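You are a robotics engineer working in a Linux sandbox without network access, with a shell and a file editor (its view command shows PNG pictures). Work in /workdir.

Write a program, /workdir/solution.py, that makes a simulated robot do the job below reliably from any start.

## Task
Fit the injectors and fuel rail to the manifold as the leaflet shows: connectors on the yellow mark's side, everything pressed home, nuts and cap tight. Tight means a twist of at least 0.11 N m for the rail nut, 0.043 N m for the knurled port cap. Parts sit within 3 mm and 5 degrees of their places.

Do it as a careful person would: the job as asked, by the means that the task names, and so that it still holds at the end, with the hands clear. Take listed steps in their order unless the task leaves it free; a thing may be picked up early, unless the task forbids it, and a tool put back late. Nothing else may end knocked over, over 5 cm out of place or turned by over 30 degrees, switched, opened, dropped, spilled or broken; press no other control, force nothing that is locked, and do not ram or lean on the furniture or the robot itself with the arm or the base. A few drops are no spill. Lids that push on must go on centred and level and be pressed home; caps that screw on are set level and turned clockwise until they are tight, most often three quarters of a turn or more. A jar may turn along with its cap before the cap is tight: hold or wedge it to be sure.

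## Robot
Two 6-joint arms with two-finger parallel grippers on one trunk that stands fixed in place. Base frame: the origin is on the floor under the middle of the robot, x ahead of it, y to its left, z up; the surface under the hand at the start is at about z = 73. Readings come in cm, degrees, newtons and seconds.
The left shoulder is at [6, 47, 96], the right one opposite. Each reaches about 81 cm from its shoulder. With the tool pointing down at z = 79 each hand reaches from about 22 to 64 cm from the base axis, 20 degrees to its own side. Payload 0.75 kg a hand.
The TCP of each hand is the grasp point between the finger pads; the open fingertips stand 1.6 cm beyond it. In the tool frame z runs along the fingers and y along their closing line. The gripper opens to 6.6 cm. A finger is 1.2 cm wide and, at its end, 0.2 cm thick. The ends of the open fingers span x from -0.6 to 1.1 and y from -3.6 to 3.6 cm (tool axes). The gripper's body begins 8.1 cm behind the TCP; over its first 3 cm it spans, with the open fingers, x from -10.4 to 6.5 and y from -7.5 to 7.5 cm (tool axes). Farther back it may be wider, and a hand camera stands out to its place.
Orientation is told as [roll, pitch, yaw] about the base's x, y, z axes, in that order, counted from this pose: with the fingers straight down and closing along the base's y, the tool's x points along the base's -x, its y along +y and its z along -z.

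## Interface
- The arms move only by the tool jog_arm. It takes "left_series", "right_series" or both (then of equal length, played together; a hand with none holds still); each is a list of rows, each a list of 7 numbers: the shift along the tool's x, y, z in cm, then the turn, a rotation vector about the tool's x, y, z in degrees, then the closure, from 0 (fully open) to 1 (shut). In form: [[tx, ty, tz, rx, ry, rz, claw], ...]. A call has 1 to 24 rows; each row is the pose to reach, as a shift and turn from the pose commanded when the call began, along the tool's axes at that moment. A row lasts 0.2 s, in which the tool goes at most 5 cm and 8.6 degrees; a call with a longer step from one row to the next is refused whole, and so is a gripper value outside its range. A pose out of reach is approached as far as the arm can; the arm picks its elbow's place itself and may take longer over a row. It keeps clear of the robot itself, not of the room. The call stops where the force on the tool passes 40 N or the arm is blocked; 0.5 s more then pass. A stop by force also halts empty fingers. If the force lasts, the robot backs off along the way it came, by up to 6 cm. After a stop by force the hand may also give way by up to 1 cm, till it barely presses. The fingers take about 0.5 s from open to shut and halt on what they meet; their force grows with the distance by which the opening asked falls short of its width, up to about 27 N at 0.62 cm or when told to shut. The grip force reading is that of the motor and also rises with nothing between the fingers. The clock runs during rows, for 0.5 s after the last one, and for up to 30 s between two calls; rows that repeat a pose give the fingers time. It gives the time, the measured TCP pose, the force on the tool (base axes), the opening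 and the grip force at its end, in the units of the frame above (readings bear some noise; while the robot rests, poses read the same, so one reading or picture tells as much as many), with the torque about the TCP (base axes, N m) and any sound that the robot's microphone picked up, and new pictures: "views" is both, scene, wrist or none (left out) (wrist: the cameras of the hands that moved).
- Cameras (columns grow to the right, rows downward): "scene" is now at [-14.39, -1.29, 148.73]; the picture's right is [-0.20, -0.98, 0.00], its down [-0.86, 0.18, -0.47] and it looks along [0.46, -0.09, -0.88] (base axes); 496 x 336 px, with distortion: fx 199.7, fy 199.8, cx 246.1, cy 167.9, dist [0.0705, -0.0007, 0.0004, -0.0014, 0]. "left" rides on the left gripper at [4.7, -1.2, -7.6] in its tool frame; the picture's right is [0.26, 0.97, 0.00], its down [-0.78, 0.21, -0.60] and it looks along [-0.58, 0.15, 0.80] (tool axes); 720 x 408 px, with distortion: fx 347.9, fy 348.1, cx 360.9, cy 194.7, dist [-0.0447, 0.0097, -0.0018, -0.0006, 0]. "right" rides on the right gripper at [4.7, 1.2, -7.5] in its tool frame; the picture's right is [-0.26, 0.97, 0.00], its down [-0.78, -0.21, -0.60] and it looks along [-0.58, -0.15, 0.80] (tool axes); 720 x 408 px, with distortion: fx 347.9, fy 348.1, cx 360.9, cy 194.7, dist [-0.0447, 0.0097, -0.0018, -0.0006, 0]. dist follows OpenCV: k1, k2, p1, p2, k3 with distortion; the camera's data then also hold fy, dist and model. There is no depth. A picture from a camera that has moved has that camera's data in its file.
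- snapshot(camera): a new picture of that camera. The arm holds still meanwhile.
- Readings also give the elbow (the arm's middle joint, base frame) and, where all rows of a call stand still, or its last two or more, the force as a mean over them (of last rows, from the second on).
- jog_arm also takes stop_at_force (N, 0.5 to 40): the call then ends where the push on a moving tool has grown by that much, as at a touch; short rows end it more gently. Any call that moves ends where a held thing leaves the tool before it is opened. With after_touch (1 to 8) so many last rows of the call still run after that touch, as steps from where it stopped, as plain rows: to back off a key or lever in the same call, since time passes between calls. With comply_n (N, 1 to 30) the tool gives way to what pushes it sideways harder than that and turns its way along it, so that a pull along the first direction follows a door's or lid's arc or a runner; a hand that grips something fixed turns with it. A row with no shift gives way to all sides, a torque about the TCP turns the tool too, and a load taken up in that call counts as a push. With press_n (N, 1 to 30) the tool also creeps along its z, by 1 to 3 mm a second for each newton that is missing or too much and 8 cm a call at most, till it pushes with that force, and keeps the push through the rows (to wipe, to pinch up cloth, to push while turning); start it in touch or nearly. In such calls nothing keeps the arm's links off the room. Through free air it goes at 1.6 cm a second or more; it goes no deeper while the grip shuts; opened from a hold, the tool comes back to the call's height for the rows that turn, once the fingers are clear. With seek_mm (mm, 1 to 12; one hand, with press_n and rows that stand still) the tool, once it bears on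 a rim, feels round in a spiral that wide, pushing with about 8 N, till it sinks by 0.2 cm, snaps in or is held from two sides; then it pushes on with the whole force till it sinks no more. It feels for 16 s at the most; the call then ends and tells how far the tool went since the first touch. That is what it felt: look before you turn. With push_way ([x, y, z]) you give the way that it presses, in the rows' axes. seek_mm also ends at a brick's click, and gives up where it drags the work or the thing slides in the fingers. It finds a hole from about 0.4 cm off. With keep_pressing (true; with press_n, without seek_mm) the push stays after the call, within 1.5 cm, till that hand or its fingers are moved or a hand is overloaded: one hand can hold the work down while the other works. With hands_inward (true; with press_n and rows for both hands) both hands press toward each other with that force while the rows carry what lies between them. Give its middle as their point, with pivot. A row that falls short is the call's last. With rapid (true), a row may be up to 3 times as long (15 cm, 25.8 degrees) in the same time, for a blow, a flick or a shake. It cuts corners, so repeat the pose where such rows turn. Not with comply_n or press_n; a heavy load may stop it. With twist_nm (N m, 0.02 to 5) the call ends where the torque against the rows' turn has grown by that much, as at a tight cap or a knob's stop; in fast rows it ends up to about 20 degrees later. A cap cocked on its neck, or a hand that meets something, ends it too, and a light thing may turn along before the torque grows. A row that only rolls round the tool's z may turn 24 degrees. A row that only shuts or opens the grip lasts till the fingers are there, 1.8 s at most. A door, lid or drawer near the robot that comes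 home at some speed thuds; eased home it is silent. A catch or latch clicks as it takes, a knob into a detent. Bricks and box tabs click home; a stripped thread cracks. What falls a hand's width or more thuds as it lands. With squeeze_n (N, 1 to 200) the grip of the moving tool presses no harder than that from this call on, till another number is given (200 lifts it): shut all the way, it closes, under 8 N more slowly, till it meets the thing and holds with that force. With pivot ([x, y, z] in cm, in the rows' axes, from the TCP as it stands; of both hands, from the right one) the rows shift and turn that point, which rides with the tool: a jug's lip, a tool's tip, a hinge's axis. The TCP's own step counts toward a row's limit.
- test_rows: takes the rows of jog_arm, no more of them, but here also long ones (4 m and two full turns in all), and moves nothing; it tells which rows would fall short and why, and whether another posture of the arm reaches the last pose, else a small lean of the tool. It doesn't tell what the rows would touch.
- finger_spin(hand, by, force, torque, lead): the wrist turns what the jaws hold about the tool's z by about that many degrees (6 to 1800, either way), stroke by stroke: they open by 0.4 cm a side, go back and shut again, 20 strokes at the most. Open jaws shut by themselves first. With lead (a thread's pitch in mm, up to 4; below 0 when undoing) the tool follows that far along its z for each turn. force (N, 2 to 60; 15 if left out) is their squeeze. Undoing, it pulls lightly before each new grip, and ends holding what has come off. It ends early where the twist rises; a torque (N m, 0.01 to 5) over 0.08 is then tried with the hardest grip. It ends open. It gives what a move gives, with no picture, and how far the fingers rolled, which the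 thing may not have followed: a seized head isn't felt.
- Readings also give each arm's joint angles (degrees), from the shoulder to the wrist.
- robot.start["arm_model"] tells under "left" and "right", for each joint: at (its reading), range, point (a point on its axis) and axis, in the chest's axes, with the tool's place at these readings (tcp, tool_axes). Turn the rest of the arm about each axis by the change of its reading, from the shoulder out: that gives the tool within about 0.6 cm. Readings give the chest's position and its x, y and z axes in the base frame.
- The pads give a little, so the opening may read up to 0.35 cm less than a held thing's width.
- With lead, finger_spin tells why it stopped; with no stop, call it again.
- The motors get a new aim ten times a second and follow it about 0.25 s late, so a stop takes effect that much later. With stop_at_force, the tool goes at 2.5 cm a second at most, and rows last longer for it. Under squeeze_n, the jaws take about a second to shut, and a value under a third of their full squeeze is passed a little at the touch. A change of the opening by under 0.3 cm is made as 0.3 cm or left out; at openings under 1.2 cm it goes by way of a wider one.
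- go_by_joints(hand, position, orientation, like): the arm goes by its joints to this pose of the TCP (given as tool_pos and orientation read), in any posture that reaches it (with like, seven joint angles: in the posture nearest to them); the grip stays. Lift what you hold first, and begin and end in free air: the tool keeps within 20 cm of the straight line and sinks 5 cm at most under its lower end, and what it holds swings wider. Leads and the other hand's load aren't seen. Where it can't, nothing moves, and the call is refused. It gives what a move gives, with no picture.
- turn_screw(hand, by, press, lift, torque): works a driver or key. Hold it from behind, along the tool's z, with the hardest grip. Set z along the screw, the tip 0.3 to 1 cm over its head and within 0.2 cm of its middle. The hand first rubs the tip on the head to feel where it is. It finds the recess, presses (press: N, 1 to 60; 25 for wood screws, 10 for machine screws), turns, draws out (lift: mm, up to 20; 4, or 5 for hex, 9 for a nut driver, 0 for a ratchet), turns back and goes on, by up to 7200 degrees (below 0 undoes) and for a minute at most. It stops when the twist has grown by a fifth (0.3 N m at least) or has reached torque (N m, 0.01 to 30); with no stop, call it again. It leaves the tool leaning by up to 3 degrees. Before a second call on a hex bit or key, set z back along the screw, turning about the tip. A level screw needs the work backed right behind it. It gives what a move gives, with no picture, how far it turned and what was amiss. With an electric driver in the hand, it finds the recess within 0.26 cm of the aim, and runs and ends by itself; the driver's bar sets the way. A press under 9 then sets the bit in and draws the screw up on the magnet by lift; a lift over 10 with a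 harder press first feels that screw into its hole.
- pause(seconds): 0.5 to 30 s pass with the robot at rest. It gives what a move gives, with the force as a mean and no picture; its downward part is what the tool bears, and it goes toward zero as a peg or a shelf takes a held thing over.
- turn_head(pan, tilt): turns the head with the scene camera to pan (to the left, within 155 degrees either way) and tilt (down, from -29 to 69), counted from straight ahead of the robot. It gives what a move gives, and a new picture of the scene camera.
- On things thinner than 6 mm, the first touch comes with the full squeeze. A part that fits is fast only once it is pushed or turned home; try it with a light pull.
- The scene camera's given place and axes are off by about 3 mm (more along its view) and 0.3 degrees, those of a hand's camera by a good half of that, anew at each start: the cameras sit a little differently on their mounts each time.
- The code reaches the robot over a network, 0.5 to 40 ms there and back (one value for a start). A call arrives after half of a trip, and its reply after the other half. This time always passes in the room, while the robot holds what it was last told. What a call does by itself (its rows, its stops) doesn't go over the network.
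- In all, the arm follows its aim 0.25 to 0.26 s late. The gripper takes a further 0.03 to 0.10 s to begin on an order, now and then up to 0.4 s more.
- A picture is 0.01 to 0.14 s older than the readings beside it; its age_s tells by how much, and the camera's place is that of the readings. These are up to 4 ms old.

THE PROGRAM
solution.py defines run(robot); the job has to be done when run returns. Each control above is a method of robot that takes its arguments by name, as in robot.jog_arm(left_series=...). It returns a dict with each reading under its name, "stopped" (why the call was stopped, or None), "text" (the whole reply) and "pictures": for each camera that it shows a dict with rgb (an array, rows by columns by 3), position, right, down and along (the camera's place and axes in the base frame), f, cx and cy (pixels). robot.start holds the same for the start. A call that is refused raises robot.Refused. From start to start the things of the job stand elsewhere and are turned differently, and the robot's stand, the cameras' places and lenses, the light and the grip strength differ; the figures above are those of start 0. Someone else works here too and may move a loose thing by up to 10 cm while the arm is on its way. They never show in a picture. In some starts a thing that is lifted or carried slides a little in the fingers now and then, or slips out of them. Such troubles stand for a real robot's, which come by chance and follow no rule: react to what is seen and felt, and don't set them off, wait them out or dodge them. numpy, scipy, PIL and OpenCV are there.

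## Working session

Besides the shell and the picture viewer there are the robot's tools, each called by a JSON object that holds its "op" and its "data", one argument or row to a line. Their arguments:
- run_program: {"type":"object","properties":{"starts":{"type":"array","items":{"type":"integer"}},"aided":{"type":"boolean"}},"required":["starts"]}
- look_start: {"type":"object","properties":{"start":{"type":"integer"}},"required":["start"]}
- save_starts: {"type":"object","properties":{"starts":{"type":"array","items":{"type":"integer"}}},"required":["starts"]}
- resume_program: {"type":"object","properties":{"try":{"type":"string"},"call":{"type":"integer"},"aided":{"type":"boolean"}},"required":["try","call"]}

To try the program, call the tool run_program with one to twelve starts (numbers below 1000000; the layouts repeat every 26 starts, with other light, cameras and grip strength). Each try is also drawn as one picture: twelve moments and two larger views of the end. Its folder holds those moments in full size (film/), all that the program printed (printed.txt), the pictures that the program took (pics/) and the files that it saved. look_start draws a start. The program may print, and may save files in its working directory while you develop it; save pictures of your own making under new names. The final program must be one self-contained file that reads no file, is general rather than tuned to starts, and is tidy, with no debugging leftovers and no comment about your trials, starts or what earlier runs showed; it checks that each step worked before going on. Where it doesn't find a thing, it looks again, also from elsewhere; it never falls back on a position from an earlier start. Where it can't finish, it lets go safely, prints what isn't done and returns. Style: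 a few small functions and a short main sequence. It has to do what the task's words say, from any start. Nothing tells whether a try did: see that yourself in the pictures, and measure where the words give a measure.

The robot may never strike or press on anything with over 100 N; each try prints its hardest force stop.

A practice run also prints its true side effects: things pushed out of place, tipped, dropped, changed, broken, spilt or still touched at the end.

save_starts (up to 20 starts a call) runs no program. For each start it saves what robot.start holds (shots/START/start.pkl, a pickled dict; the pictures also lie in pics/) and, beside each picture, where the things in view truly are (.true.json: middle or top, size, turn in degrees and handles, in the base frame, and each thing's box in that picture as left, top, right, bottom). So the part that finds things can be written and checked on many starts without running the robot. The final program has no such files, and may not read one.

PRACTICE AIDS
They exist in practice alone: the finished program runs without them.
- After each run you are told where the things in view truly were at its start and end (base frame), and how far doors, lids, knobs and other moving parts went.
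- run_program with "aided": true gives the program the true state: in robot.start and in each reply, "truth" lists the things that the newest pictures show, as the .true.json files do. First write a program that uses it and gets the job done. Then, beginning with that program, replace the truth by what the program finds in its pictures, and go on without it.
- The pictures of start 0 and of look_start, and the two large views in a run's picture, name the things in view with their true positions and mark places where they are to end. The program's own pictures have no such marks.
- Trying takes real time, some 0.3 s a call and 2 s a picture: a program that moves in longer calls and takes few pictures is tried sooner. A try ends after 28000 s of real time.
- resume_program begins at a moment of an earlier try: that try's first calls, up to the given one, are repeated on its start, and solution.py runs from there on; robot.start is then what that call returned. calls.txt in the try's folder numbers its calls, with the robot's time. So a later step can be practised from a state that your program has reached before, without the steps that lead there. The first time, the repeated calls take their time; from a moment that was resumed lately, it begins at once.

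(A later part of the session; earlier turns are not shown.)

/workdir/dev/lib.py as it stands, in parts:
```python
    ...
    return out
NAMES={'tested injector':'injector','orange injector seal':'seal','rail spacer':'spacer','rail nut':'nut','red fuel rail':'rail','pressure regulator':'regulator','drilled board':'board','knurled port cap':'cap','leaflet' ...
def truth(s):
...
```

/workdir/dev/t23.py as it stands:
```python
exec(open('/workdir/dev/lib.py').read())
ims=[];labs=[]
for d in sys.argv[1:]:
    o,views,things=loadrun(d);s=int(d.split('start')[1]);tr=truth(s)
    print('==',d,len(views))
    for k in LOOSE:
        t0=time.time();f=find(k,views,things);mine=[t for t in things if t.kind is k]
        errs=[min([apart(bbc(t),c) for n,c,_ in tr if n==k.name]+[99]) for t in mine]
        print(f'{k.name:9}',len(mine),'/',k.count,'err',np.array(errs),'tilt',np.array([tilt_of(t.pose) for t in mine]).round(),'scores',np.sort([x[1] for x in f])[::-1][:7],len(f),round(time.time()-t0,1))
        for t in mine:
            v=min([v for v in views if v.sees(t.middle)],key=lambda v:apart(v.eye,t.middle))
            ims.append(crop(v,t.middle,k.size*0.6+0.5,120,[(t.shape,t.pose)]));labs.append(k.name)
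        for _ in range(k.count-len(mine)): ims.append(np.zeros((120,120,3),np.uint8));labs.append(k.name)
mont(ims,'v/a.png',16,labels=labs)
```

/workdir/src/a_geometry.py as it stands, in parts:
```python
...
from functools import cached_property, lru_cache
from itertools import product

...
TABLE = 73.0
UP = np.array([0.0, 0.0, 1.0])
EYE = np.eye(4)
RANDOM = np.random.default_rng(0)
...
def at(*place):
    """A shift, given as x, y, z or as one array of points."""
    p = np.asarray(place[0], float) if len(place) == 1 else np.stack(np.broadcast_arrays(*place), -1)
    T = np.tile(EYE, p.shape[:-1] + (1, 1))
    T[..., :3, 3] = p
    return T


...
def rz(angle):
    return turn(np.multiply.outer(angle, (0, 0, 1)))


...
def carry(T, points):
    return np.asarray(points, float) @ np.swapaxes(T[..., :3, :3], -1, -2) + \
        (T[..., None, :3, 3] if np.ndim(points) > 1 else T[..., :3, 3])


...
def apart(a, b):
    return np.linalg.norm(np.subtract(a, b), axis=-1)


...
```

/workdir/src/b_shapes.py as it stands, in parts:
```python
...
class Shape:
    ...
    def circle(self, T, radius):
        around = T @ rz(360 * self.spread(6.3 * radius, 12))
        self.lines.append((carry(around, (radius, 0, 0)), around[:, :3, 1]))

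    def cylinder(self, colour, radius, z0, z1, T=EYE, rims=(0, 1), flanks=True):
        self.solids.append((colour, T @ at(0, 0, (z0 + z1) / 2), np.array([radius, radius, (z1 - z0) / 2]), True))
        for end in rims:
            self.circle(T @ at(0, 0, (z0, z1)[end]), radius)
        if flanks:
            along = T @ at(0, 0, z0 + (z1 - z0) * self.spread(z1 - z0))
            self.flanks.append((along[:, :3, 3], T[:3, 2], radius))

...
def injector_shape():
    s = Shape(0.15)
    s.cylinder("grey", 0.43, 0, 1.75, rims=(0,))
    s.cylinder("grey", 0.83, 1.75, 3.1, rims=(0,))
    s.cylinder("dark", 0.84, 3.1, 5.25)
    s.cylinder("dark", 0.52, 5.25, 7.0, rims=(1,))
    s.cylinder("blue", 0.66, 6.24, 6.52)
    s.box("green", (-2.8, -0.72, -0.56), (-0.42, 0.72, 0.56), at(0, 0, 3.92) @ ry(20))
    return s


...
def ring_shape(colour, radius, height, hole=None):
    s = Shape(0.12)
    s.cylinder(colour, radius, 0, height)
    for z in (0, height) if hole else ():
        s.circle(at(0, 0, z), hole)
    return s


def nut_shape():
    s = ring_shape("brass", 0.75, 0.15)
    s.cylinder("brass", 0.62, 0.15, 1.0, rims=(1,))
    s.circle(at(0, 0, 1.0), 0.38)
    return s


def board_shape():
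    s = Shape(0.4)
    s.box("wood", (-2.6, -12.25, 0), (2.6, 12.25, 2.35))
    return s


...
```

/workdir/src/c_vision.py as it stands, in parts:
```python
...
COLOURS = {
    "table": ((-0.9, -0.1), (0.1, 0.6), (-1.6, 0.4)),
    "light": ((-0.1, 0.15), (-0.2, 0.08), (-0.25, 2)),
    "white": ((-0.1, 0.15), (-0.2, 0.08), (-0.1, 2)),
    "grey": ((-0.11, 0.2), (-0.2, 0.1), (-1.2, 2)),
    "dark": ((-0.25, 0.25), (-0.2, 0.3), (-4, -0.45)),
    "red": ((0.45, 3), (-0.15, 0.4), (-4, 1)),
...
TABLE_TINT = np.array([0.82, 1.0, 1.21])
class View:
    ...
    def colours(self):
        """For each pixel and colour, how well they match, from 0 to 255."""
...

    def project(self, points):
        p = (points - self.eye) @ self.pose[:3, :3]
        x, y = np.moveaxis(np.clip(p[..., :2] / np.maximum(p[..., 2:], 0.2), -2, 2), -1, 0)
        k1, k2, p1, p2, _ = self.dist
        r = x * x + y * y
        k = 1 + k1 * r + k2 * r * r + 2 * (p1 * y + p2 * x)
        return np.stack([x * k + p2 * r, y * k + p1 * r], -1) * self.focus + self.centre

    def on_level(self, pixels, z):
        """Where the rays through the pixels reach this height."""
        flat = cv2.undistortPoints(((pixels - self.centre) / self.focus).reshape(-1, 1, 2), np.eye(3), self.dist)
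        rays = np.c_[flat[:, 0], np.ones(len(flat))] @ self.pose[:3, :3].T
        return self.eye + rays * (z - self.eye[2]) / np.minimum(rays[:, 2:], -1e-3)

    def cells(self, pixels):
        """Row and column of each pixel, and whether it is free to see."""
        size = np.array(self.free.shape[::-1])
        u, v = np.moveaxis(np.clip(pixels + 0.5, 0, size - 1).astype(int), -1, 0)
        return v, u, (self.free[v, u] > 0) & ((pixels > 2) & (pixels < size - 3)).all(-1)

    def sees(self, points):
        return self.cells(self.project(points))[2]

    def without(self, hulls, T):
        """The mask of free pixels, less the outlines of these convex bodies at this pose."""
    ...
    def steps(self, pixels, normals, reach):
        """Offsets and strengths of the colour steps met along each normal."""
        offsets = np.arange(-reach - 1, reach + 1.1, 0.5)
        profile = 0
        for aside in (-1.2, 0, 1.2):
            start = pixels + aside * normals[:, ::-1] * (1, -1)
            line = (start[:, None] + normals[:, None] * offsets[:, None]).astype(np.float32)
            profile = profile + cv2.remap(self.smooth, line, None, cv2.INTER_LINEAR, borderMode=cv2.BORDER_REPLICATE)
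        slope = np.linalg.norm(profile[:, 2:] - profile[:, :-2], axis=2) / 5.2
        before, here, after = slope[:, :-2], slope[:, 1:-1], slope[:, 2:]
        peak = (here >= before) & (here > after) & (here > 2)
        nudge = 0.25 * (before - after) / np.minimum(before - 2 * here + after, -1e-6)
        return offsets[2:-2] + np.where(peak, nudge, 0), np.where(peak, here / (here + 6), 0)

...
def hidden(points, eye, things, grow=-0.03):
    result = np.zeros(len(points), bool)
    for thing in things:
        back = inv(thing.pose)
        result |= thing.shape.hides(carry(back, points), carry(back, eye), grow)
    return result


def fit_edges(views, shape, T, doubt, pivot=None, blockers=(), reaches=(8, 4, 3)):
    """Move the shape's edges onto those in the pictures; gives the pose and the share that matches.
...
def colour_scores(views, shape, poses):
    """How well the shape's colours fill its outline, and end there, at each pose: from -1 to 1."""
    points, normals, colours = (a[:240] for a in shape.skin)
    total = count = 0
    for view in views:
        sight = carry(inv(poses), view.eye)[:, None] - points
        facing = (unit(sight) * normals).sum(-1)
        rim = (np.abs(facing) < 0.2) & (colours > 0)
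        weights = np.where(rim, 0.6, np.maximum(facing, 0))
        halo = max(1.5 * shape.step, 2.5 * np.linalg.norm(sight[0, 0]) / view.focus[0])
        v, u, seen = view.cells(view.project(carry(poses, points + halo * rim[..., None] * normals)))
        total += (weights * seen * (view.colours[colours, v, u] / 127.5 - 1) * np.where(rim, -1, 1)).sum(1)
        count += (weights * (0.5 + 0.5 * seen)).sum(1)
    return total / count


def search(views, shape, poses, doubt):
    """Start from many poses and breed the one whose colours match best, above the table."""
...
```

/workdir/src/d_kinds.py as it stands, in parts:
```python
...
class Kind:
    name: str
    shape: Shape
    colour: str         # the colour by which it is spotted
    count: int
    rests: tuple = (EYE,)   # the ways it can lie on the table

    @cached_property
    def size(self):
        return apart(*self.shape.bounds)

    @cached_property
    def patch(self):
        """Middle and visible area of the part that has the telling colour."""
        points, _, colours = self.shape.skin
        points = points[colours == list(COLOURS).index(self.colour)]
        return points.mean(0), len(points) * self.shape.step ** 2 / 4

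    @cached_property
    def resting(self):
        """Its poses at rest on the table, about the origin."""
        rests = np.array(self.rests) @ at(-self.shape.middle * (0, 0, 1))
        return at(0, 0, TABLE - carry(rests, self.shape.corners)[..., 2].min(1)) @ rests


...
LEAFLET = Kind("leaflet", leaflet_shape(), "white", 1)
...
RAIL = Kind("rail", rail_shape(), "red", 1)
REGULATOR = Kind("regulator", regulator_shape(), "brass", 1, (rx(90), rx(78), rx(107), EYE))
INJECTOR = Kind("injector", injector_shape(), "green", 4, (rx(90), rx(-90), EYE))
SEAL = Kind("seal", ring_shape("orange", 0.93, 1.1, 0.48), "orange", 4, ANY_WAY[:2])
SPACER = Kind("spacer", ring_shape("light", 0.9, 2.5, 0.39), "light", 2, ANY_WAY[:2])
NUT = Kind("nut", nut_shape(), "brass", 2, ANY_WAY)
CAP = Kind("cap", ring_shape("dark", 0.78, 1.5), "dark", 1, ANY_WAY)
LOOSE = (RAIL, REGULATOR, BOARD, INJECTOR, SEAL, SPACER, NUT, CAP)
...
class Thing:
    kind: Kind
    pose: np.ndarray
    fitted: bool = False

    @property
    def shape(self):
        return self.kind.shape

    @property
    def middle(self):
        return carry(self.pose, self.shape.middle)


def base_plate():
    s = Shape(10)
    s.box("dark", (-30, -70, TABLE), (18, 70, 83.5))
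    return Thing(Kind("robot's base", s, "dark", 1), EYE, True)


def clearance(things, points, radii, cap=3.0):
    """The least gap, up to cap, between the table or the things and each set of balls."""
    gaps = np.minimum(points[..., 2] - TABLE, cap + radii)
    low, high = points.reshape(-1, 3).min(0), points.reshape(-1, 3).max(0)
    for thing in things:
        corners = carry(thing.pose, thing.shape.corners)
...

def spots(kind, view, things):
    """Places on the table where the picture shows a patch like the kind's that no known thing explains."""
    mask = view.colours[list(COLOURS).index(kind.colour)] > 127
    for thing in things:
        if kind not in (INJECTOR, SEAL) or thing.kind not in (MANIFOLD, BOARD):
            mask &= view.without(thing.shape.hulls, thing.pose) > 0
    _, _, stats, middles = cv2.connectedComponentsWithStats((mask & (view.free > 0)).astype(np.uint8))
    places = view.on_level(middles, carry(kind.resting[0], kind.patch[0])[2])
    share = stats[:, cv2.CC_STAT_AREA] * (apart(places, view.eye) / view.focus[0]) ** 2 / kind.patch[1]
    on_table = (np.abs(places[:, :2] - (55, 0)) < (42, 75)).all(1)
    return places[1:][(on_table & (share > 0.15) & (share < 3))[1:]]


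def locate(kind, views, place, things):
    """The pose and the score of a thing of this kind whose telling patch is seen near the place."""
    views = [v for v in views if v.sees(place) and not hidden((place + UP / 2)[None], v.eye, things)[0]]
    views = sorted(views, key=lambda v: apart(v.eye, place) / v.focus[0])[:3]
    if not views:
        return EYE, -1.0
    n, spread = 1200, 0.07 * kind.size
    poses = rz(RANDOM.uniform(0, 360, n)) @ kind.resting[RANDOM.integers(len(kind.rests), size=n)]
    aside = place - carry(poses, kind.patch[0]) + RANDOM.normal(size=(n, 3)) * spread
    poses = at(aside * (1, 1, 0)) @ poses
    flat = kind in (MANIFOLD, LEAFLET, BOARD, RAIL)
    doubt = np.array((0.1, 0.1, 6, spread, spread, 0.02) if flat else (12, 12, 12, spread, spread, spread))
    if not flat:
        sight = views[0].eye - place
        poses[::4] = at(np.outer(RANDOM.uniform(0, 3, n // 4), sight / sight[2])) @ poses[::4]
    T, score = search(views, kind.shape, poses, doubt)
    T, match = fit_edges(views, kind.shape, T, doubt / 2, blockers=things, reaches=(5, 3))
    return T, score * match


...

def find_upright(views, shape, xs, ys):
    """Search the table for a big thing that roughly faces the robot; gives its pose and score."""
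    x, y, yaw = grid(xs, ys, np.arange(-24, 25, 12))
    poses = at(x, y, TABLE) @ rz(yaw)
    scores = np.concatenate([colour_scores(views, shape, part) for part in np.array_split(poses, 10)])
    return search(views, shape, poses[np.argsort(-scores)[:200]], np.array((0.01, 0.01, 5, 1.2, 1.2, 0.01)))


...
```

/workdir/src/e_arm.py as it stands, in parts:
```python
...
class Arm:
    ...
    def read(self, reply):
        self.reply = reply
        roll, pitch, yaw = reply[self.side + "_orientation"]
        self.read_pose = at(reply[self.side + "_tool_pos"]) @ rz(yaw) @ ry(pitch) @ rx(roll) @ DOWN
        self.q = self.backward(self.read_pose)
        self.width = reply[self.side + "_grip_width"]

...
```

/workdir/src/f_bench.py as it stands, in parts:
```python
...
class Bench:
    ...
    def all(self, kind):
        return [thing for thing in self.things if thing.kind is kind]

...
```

View /workdir/v/a.png

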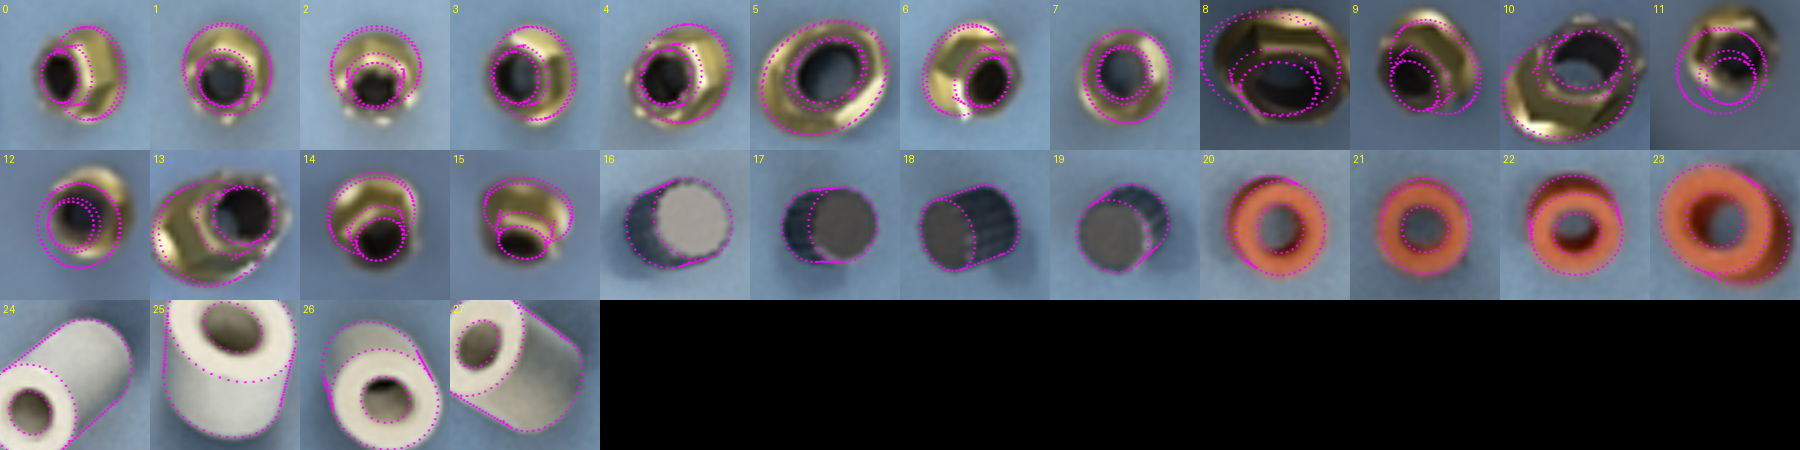

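```bash
cd /workdir && python3 - <<'E'
import json
for t in json.load(open('shots/0/pics/000_scene.true.json'))['things']:
    if t['name'] in('rail nut','knurled port cap','rail spacer','pressure regulator'): print(t['name'],t['size'],t['foot_top_z'])
p='src/d_kinds.py';s=open(p).read()
a=s.index('def spots');b=s.index('def find_upright')
s=s[:a]+'''def share_of(colour, views, masks, points):
    """For each set of points, the share of their sightings that has this colour."""
    total = count = 0
    for view, mask in zip(views, masks):
        v, u, seen = view.cells(view.project(points))
        weights = seen * mask[v, u] / apart(points, view.eye) * 40
        total += (weights * cv2.dilate(view.shows(colour), np.ones((5, 5)))[v, u]).mean(-1)
        count += weights.mean(-1)
    return total / (count + 0.5)


def spots(kind, views, things):
    """Places where the pictures agree on a new patch of the kind's colour, the surest first."""
    telling = kind in (INJECTOR, SEAL, RAIL)
    known = [t for t in things if not telling or t.kind in (kind, LEAFLET)]
    masks = [np.all([view.free] + [view.without(t.shape.hulls, t.pose) for t in known], 0) for view in views]
    heights = TABLE + np.arange(0.5, 9 if telling else 4, 0.35)
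    places = []
    for view, mask in zip(views, masks):
        _, _, stats, middles = cv2.connectedComponentsWithStats(view.shows(kind.colour) * mask)
        rays = np.stack([view.on_level(middles, z) for z in heights], 1)
        size = stats[:, cv2.CC_STAT_AREA] * (apart(rays[:, 0], view.eye) / view.focus[0]) ** 2 / kind.patch[1]
        places.append(rays[(size > 0.12) & (size < 3) & (np.abs(rays[:, 0, :2] - (50, 0)) < (35, 70)).all(1)])
    places = np.concatenate(places)
    sure = share_of(kind.colour, views, masks, places[:, :, None]) - 0.01 * (heights - TABLE)
    places, sure = places[np.arange(len(places)), sure.argmax(1)], sure.max(1)
    ring = carry(rz(np.arange(0, 360, 30)), (min(kind.size, 6), 0, 0))
    sure *= np.minimum(2 * share_of("table", views, masks, places[:, None] * (1, 1, 0) + TABLE * UP + ring), 1)
    while len(places) and sure.max() > 0.25:
        near = apart(places, places[sure.argmax()]) < 0.4 * kind.size + 0.6
        yield np.average(places[near], 0, np.maximum(sure[near], 0) ** 4)
        places, sure = places[~near], sure[~near]


def best_views(views, place, size, things):
    """The few pictures that show most of what is at this place."""
    around = place + RANDOM.uniform((-1, -1, 0), (1, 1, 0.3), (40, 3)) * size / 3
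    worth = np.array([(v.sees(around) & ~hidden(around, v.eye, things)).mean() ** 3 / (apart(v.eye, place) + 15)
                      for v in views])
    return [views[k] for k in np.argsort(-worth)[:4] if worth[k] > 0.2 * worth.max()]


def locate(kind, views, place, things):
    """The pose and the score of a thing of this kind whose telling patch is seen near the place."""
    views, n, spread = best_views(views, place, kind.size, things), 1000, 0.06 * kind.size + 0.1
    fits = [(EYE, -1.0)]
    for leaning in (0, 1)[:bool(views) + (bool(views) and kind.size < 10)]:
        poses = rz(RANDOM.uniform(0, 360, n)) @ kind.resting[RANDOM.integers(len(kind.rests), size=n)]
        aside = place - carry(poses, kind.patch[0]) + RANDOM.normal(size=(n, 3)) * spread
        poses = at(aside * (1, 1, leaning)) @ poses
        doubt = np.array((15, 15, 10, spread, spread, spread) if leaning else (0.2, 0.2, 8, spread, spread, 0.05))
        T, score = search(views, kind.shape, poses, doubt)
        T, match = fit_edges(views, kind.shape, T, doubt / 2, blockers=things, reaches=(5, 3))
        usual = apart(T[2, :3], kind.rests[0][2, :3]) < 0.3 or kind in (INJECTOR, REGULATOR)
        fits.append((T, score * match * (1 - 0.15 * leaning) * (1 if usual else 0.75)))
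    return max(fits, key=lambda fit: fit[1])


def find(kind, views, things):
    """Add the missing things of this kind, as far as the pictures show them."""
    missing = kind.count - sum(t.kind is kind for t in things)
    found = [locate(kind, views, place, things) for place in islice(spots(kind, views, things), 2 * missing + 2)]
    for T, score in sorted(found, key=lambda fit: -fit[1]):
        new = Thing(kind, T)
        if missing and score > 0.15 and all(apart(t.middle, new.middle) > 1.3 for t in things):
            things.append(new)
            missing -= 1
    return found


'''+s[b:]
s=s.replace('ring_shape("orange", 0.93, 1.1, 0.48)','ring_shape("orange", 0.92, 1.05, 0.47)').replace('ring_shape("light", 0.9, 2.5, 0.39)','ring_shape("light", 0.9, 2.45, 0.41)').replace('ring_shape("dark", 0.78, 1.5)','ring_shape("dark", 0.77, 1.45)')
open(p,'w').write(s)
p='src/a_geometry.py';s=open(p).read()
s=s.replace('import product','import islice, product');open(p,'w').write(s)
p='src/c_vision.py';s=open(p).read()
s=s.replace('''    def project(self, points):''','''    def shows(self, colour):
        return (self.colours[list(COLOURS).index(colour)] > 127).astype(np.uint8)

    def project(self, points):''')
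s=s.replace('''        total += (weights * seen * (view.colours[colours, v, u] / 127.5 - 1) * np.where(rim, -1, 1)).sum(1)
''','''        match = (view.colours[colours, v, u] / 255 - view.colours[0, v, u] / 255 * np.where(colours > 0, 1, -1)
                 - (colours == 0))
        total += (weights * seen * match * np.where(rim, -1, 1)).sum(1)
''')
open(p,'w').write(s)
p='src/b_shapes.py';s=open(p).read()
a=s.index('def nut_shape');b=s.index('def board_shape')
s=s[:a]+'''def nut_shape():
    s = ring_shape("brass", 0.88, 0.18)
    s.cylinder("brass", 0.7, 0.18, 0.8, rims=(1,))
    s.cylinder("grey", 0.6, 0.8, 1.0, rims=(1,))
    s.circle(at(0, 0, 1.0), 0.42)
    return s


'''+s[b:]
open(p,'w').write(s)
E
sed -i 's/v=min(\[v for v in views if v.sees(t.middle)\],key=lambda v:apart(v.eye,t.middle))/v=best_views(views,t.middle,k.size,things[:3])[0]/' dev/t23.py
python3 dev/t23.py 008_start0 009_start4 009_start11 009_start22
```

```text
rail spacer [1.8, 1.8, 2.5] [73.0, 75.5]
rail spacer [1.8, 1.8, 2.5] [73.0, 75.5]
rail nut [1.4, 1.6, 1.0] [73.0, 74.0]
rail nut [1.4, 1.6, 1.0] [73.0, 74.0]
pressure regulator [4.1, 4.1, 5.2] [71.7, 78.3]
knurled port cap [1.6, 1.6, 1.5] [73.0, 74.5]
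== 008_start0 42Traceback (most recent call last):
  File "/workdir/dev/t23.py", line 7, in <module>
    t0=time.time();f=find(k,views,things);mine=[t for t in things if t.kind is k]
                     ~~~~^^^^^^^^^^^^^^^^
  File "/workdir/src/d_kinds.py", line 140, in find
    found = [locate(kind, views, place, things) for place in islice(spots(kind, views, things), 2 * missing + 2)]
             ~~~~~~^^^^^^^^^^^^^^^^^^^^^^^^^^^^
  File "/workdir/src/d_kinds.py", line 125, in locate
    for leaning in (0, 1)[:bool(views) + (bool(views) and kind.size < 10)]:
                   ~~~~~~^^^^^^^^^^^^^^^^^^^^^^^^^^^^^^^^^^^^^^^^^^^^^^^^^
TypeError: slice indices must be integers or None or have an __index__ method
```

View /workdir/v/a.png

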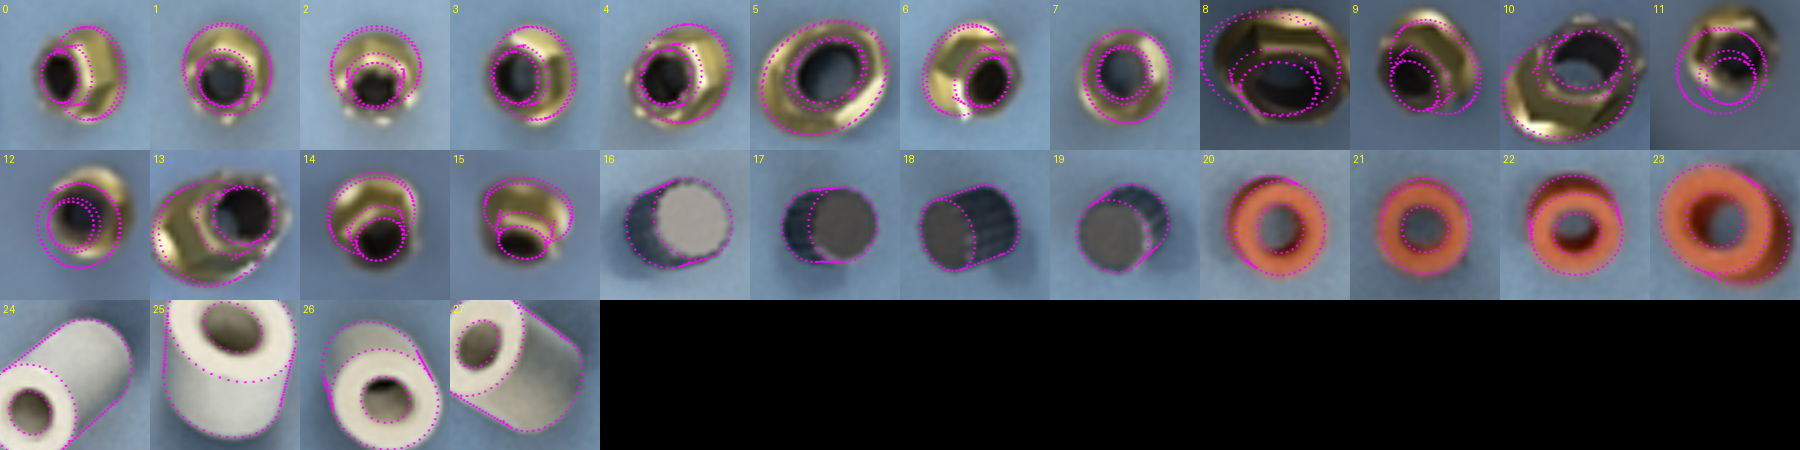

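```bash
cd /workdir && python3 - <<'E'
p='src/d_kinds.py';s=open(p).read()
s=s.replace('''    fits = [(EYE, -1.0)]
    for leaning in (0, 1)[:bool(views) + (bool(views) and kind.size < 10)]:
''','''    if not views:
        return EYE, -1.0
    fits = []
    for leaning in (0, 1) if kind.size < 10 else (0,):
''')
open(p,'w').write(s)
p='src/b_shapes.py';s=open(p).read()
s=s.replace('''    s.cylinder("brass", 0.7, 0.18, 0.8, rims=(1,))
    s.cylinder("grey", 0.6, 0.8, 1.0, rims=(1,))
''','''    s.cylinder("brass", 0.73, 0.18, 0.97, rims=(1,))
    s.cylinder("grey", 0.6, 0.8, 1.0, rims=(), flanks=False)
''');open(p,'w').write(s)
E
python3 dev/t23.py 008_start0 009_start4 009_start11 009_start22
```

```text
== 008_start0 42
rail      1 / 1 err [0.28] tilt [0.] scores [0.47 0.43] 2 2.0
regulator 1 / 1 err [0.49] tilt [107.] scores [0.48 0.1  0.08 0.04] 4 3.4
board     1 / 1 err [0.42] tilt [0.] scores [0.68 0.62 0.1  0.08] 4 1.8
injector  4 / 4 err [1.18 0.87 1.2  0.68] tilt [90. 91. 90. 99.] scores [0.38 0.37 0.34 0.32] 4 3.4
seal      4 / 4 err [0.41 0.29 0.29 0.19] tilt [0. 0. 1. 1.] scores [0.5  0.48 0.46 0.45 0.42 0.12 0.12] 10 7.9
spacer    2 / 2 err [0.4  0.56] tilt [0. 0.] scores [0.67 0.66 0.25 0.24 0.18 0.06] 6 5.2
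nut       2 / 2 err [0.46 0.4 ] tilt [0. 0.] scores [0.35 0.34 0.17 0.13 0.12 0.04] 6 5.2
cap       1 / 1 err [0.39] tilt [90.] scores [0.26 0.09 0.05 0.03] 4 3.5
== 009_start4 37
rail      1 / 1 err [1.88] tilt [0.] scores [0.42 0.41 0.03] 3 2.1
regulator 1 / 1 err [1.08] tilt [78.] scores [0.27 0.1  0.09 0.03] 4 3.1
board     1 / 1 err [0.99] tilt [0.] scores [0.67 0.64 0.13 0.06] 4 1.7
injector  3 / 4 err [1.55 0.61 1.08] tilt [90. 90. 90.] scores [0.36 0.33 0.31 0.11] 4 3.1
seal      4 / 4 err [ 1.07  1.08  1.02 19.85] tilt [0. 0. 0. 0.] scores [0.52 0.49 0.49 0.49 0.16 0.08] 6 4.5
spacer    2 / 2 err [0.88 0.89] tilt [0. 0.] scores [0.71 0.63 0.28 0.27 0.25 0.09] 6 4.8
nut       2 / 2 err [0.88 0.86] tilt [0. 0.] scores [0.38 0.37 0.26 0.1  0.06 0.05] 6 4.4
cap       1 / 1 err [0.89] tilt [90.] scores [0.26 0.19 0.06 0.05] 4 3.2
== 009_start11 42
rail      1 / 1 err [0.27] tilt [0.] scores [0.43 0.09] 2 1.8
regulator 1 / 1 err [0.35] tilt [107.] scores [0.38 0.12 0.09 0.08] 4 3.1
board     1 / 1 err [0.55] tilt [0.] scores [0.51 0.46 0.15 0.08] 4 1.7
injector  4 / 4 err [0.39 0.18 1.01 0.44] tilt [90. 90. 90. 90.] scores [0.34 0.24 0.2  0.18] 4 2.9
seal      4 / 4 err [0.28 0.29 0.55 0.37] tilt [ 0.  0. 13. 90.] scores [ 0.36  0.34  0.32  0.23  0.1  -1.  ] 6 4.1
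spacer    2 / 2 err [0.49 0.45] tilt [0. 0.] scores [0.66 0.51 0.5  0.14 0.1  0.08] 6 5.2
nut       2 / 2 err [0.26 0.32] tilt [1. 0.] scores [0.27 0.26 0.22 0.22 0.13 0.11] 6 5.2
cap       1 / 1 err [0.46] tilt [0.] scores [0.53 0.06 0.04 0.02] 4 3.5
== 009_start22 38
rail      1 / 1 err [0.34] tilt [0.] scores [0.39 0.23] 2 1.8
regulator 1 / 1 err [0.44] tilt [78.] scores [0.26 0.11 0.09 0.08] 4 3.1
board     1 / 1 err [0.61] tilt [0.] scores [0.62 0.6  0.19 0.13] 4 1.6
injector  4 / 4 err [1.04 0.75 1.53 0.74] tilt [90. 90. 90.  8.] scores [0.39 0.31 0.31 0.21] 4 3.1
seal      4 / 4 err [0.56 0.59 0.68 0.56] tilt [0. 0. 1. 0.] scores [0.62 0.57 0.52 0.47 0.2  0.11 0.06] 7 5.0
spacer    2 / 2 err [0.33 0.35] tilt [0. 0.] scores [0.77 0.68 0.68 0.26 0.15 0.14] 6 4.8
nut       2 / 2 err [0.34 0.34] tilt [0. 0.] scores [0.33 0.3  0.2  0.08 0.06 0.06] 6 4.8
cap       1 / 1 err [0.39] tilt [177.] scores [0.26 0.07 0.03 0.02] 4 3.2
```

View /workdir/v/a.png

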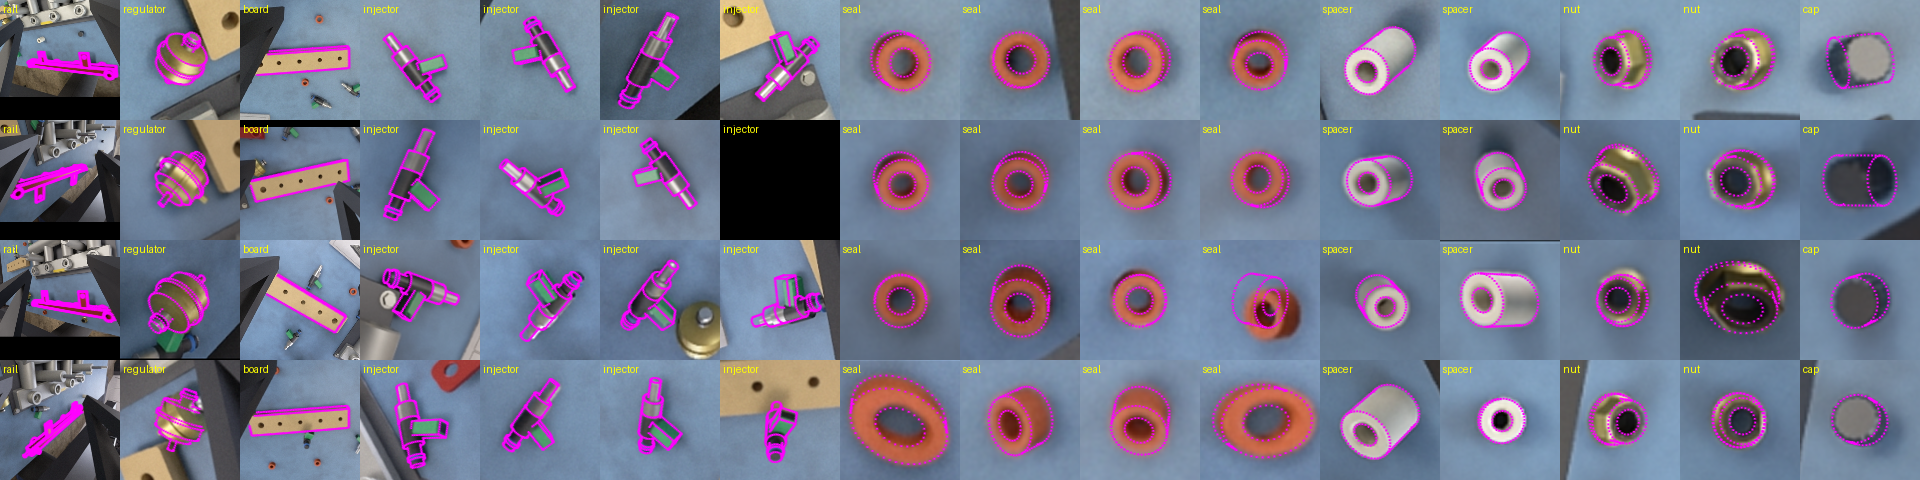

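```bash
cd /workdir && python3 - <<'E'
p='src/c_vision.py';s=open(p).read()
a=s.index('    @cached_property\n    def smooth');b=s.index('    def project')
s=s[:a]+'''    @property
    @lru_cache(6)
    def smooth(self):
        return cv2.GaussianBlur(np.float32(255 * np.linspace(0, 1, 256) ** 0.8)[self.rgb], (0, 0), 0.8)

    @cached_property
    def colours(self):
        """For each pixel, one bit for each colour that it has."""
        rgb = cv2.GaussianBlur(self.rgb.astype(np.float32), (0, 0), 0.7) + 4
        r, g, b = rgb.transpose(2, 0, 1)
        table = (b > 1.25 * r) & (g > 1.05 * r) & (b > 1.05 * g) & (b > 70) & (self.free > 0)
        tint = np.median(rgb[table], 0) if table.sum() > 3000 else 140 * TABLE_TINT
        r, g, b = np.log(rgb * np.float32(TABLE_TINT / tint)).transpose(2, 0, 1)
        hues = np.dstack([r - g, b - g, g])
        return sum(np.uint16(cv2.inRange(hues, *zip(*ranges)) & 1) << k for k, ranges in enumerate(COLOURS.values()))

    def shows(self, colour):
        return np.uint8(self.colours >> list(COLOURS).index(colour) & 1)

'''+s[b:]
s=s.replace('''        match = (view.colours[colours, v, u] / 255 - view.colours[0, v, u] / 255 * np.where(colours > 0, 1, -1)
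                 - (colours == 0))
''','''        bits = view.colours[v, u]
        match = (bits >> colours & 1) - ((bits & 1) == (colours > 0))
''')
s=s.replace('''    "table": ((-0.9, -0.1), (0.1, 0.6), (-1.6, 0.4)),''','''    "table": ((-0.9, -0.1), (0.1, 0.6), (-0.95, 0.4)),''')
s=s.replace('''    "dark": ((-0.25, 0.25), (-0.2, 0.3), (-4, -0.45)),''','''    "dark": ((-0.6, 0.25), (-0.2, 0.5), (-4, -0.6)),
    "glossy": ((-0.11, 0.2), (-0.2, 0.12), (-4, 0.5)),''')
s=s.replace("        profile = 0\n","        profile, image = 0, self.smooth\n").replace("cv2.remap(self.smooth,","cv2.remap(image,")
open(p,'w').write(s)
p='src/b_shapes.py';s=open(p).read()
s=s.replace('def board_shape','''def cap_shape():
    s = ring_shape("dark", 0.77, 1.42)
    s.cylinder("glossy", 0.72, 1.42, 1.45, rims=(), flanks=False)
    s.circle(EYE, 0.4)
    return s


def board_shape''').replace('s.cylinder("dark", 0.84, 3.1, 5.25)','s.cylinder("glossy", 0.84, 3.1, 5.25)').replace('s.cylinder("dark", 0.52, 5.25, 7.0','s.cylinder("glossy", 0.52, 5.25, 7.0')
open(p,'w').write(s)
p='src/d_kinds.py';s=open(p).read()
s=s.replace('ring_shape("dark", 0.77, 1.45), "dark"','cap_shape(), "glossy"').replace("(1 if usual else 0.75)","(1 if usual else 0.7)")
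open(p,'w').write(s)
E
python3 dev/t23.py 008_start0 009_start4 009_start5 009_start8 009_start18 009_start21
```

```text
== 008_start0 42
rail      1 / 1 err [0.27] tilt [0.] scores [0.48 0.43] 2 1.7
regulator 1 / 1 err [0.48] tilt [107.] scores [0.49 0.08 0.07 0.05] 4 3.2
board     1 / 1 err [0.43] tilt [0.] scores [0.7  0.62 0.11 0.08] 4 1.7
injector  4 / 4 err [1.18 0.85 1.25 0.61] tilt [ 90.  90.  90. 102.] scores [0.38 0.37 0.34 0.31] 4 3.2
seal      4 / 4 err [0.42 0.29 0.29 0.2 ] tilt [0. 0. 0. 0.] scores [0.51 0.49 0.47 0.47 0.43 0.14 0.09] 10 7.5
spacer    2 / 2 err [0.4  0.56] tilt [0. 0.] scores [0.69 0.67 0.26 0.25 0.17 0.07] 6 5.0
nut       2 / 2 err [0.45 0.41] tilt [0. 0.] scores [0.37 0.35 0.21 0.17 0.13 0.04] 6 5.1
cap       1 / 1 err [0.43] tilt [0.] scores [0.57 0.21 0.17 0.1 ] 4 3.5
== 009_start4 37
rail      1 / 1 err [1.9] tilt [0.] scores [0.43 0.16 0.01] 3 1.7
regulator 1 / 1 err [1.07] tilt [78.] scores [0.28 0.08 0.06 0.03] 4 3.0
board     1 / 1 err [0.99] tilt [0.] scores [0.66 0.64 0.12 0.09] 4 1.7
injector  3 / 4 err [0.58 1.55 1.07] tilt [90. 90. 90.] scores [0.36 0.35 0.31 0.13] 4 3.1
seal      4 / 4 err [ 1.06  1.08 19.85  1.03] tilt [0. 1. 0. 0.] scores [0.53 0.51 0.5  0.5  0.13 0.07] 6 4.7
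spacer    2 / 2 err [0.87 0.88] tilt [0. 0.] scores [0.72 0.64 0.62 0.26 0.23 0.08] 6 5.0
nut       2 / 2 err [0.88 0.85] tilt [0. 0.] scores [0.4  0.39 0.24 0.09 0.07 0.02] 6 5.0
cap       1 / 1 err [24.47] tilt [0.] scores [0.25 0.18 0.17 0.08] 4 3.2
== 009_start5 32
rail      1 / 1 err [0.59] tilt [0.] scores [0.29 0.14] 2 1.3
regulator 1 / 1 err [0.61] tilt [90.] scores [0.49 0.11 0.07 0.04] 4 2.9
board     1 / 1 err [99] tilt [0.] scores [0.72 0.71 0.18 0.1 ] 4 1.6
injector  4 / 4 err [0.46 0.25 0.68 1.52] tilt [90. 90. 90. 94.] scores [0.4  0.39 0.36 0.28] 4 3.0
seal      4 / 4 err [0.77 0.66 0.79 0.75] tilt [0. 0. 0. 0.] scores [0.6  0.48 0.47 0.45 0.11 0.06] 6 4.3
spacer    2 / 2 err [0.47 0.8 ] tilt [ 0. 90.] scores [0.71 0.2  0.18 0.09 0.06 0.05] 6 4.7
nut       2 / 2 err [ 0.44 22.31] tilt [ 0. 15.] scores [0.38 0.26 0.15 0.08 0.06 0.05] 6 4.6
cap       1 / 1 err [0.5] tilt [0.] scores [0.47 0.33 0.31 0.1 ] 4 3.3
== 009_start8 37
rail      1 / 1 err [1.49] tilt [0.] scores [0.41 0.39] 2 1.4
regulator 1 / 1 err [0.43] tilt [90.] scores [0.25 0.11 0.11 0.09] 4 3.2
board     1 / 1 err [0.69] tilt [0.] scores [0.6  0.53 0.16 0.12] 4 1.7
injector  4 / 4 err [0.42 0.63 0.75 0.47] tilt [90. 90. 90. 90.] scores [0.42 0.38 0.33 0.32] 4 3.2
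seal      4 / 4 err [0.78 0.67 8.85 0.76] tilt [ 0.  0.  0. 90.] scores [0.45 0.43 0.39 0.25 0.12 0.11 0.07] 8 5.5
spacer    2 / 2 err [0.64 0.66] tilt [0. 0.] scores [0.74 0.72 0.25 0.12 0.1  0.03] 6 4.7
nut       2 / 2 err [0.63 4.34] tilt [1. 0.] scores [0.42 0.39 0.26 0.16 0.14 0.09] 6 4.9
cap       1 / 1 err [0.71] tilt [0.] scores [0.54 0.1  0.09 0.08] 4 3.4
== 009_start18 37
rail      1 / 1 err [0.96] tilt [0.] scores [0.28 0.27] 2 1.5
regulator 1 / 1 err [0.79] tilt [107.] scores [0.24 0.09 0.08 0.07] 4 3.0
board     1 / 1 err [1.07] tilt [0.] scores [0.51 0.48 0.08 0.05] 4 1.6
injector  4 / 4 err [1.51 0.95 0.89 1.19] tilt [90. 90. 90. 95.] scores [0.39 0.3  0.26 0.26] 4 3.0
seal      4 / 4 err [0.99 1.01 1.06 1.02] tilt [0. 0. 0. 0.] scores [0.52 0.47 0.47 0.46 0.41 0.07 0.05] 8 5.1
spacer    2 / 2 err [ 1.04 28.44] tilt [ 0. 90.] scores [0.67 0.21 0.19 0.13 0.12 0.05] 6 4.2
nut       2 / 2 err [12.4   1.28] tilt [0. 5.] scores [0.28 0.28 0.26 0.14 0.06 0.05] 6 4.4
cap       1 / 1 err [1.08] tilt [0.] scores [0.46 0.3  0.3  0.26] 4 3.2
== 009_start21 40
rail      1 / 1 err [1.1] tilt [0.] scores [0.44 0.42] 2 1.5
regulator 1 / 1 err [0.92] tilt [78.] scores [0.26 0.13 0.09 0.05] 4 2.7
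board     1 / 1 err [0.93] tilt [0.] scores [0.73 0.72 0.12 0.08] 4 1.6
injector  4 / 4 err [0.99 1.34 0.44 0.19] tilt [90. 90. 90. 90.] scores [0.48 0.43 0.42 0.39] 4 3.0
seal      4 / 4 err [0.82 0.89 0.78 0.97] tilt [0. 0. 1. 0.] scores [0.65 0.57 0.53 0.53 0.12 0.09 0.08] 10 7.1
spacer    2 / 2 err [0.7  0.79] tilt [0. 1.] scores [0.67 0.61 0.6  0.15 0.14 0.08] 6 4.7
nut       2 / 2 err [0.64 0.61] tilt [0. 0.] scores [0.34 0.31 0.14 0.12 0.09 0.07] 6 4.8
cap       1 / 1 err [99] tilt [0.] scores [0.58 0.24 0.2  0.11] 4 3.2
```

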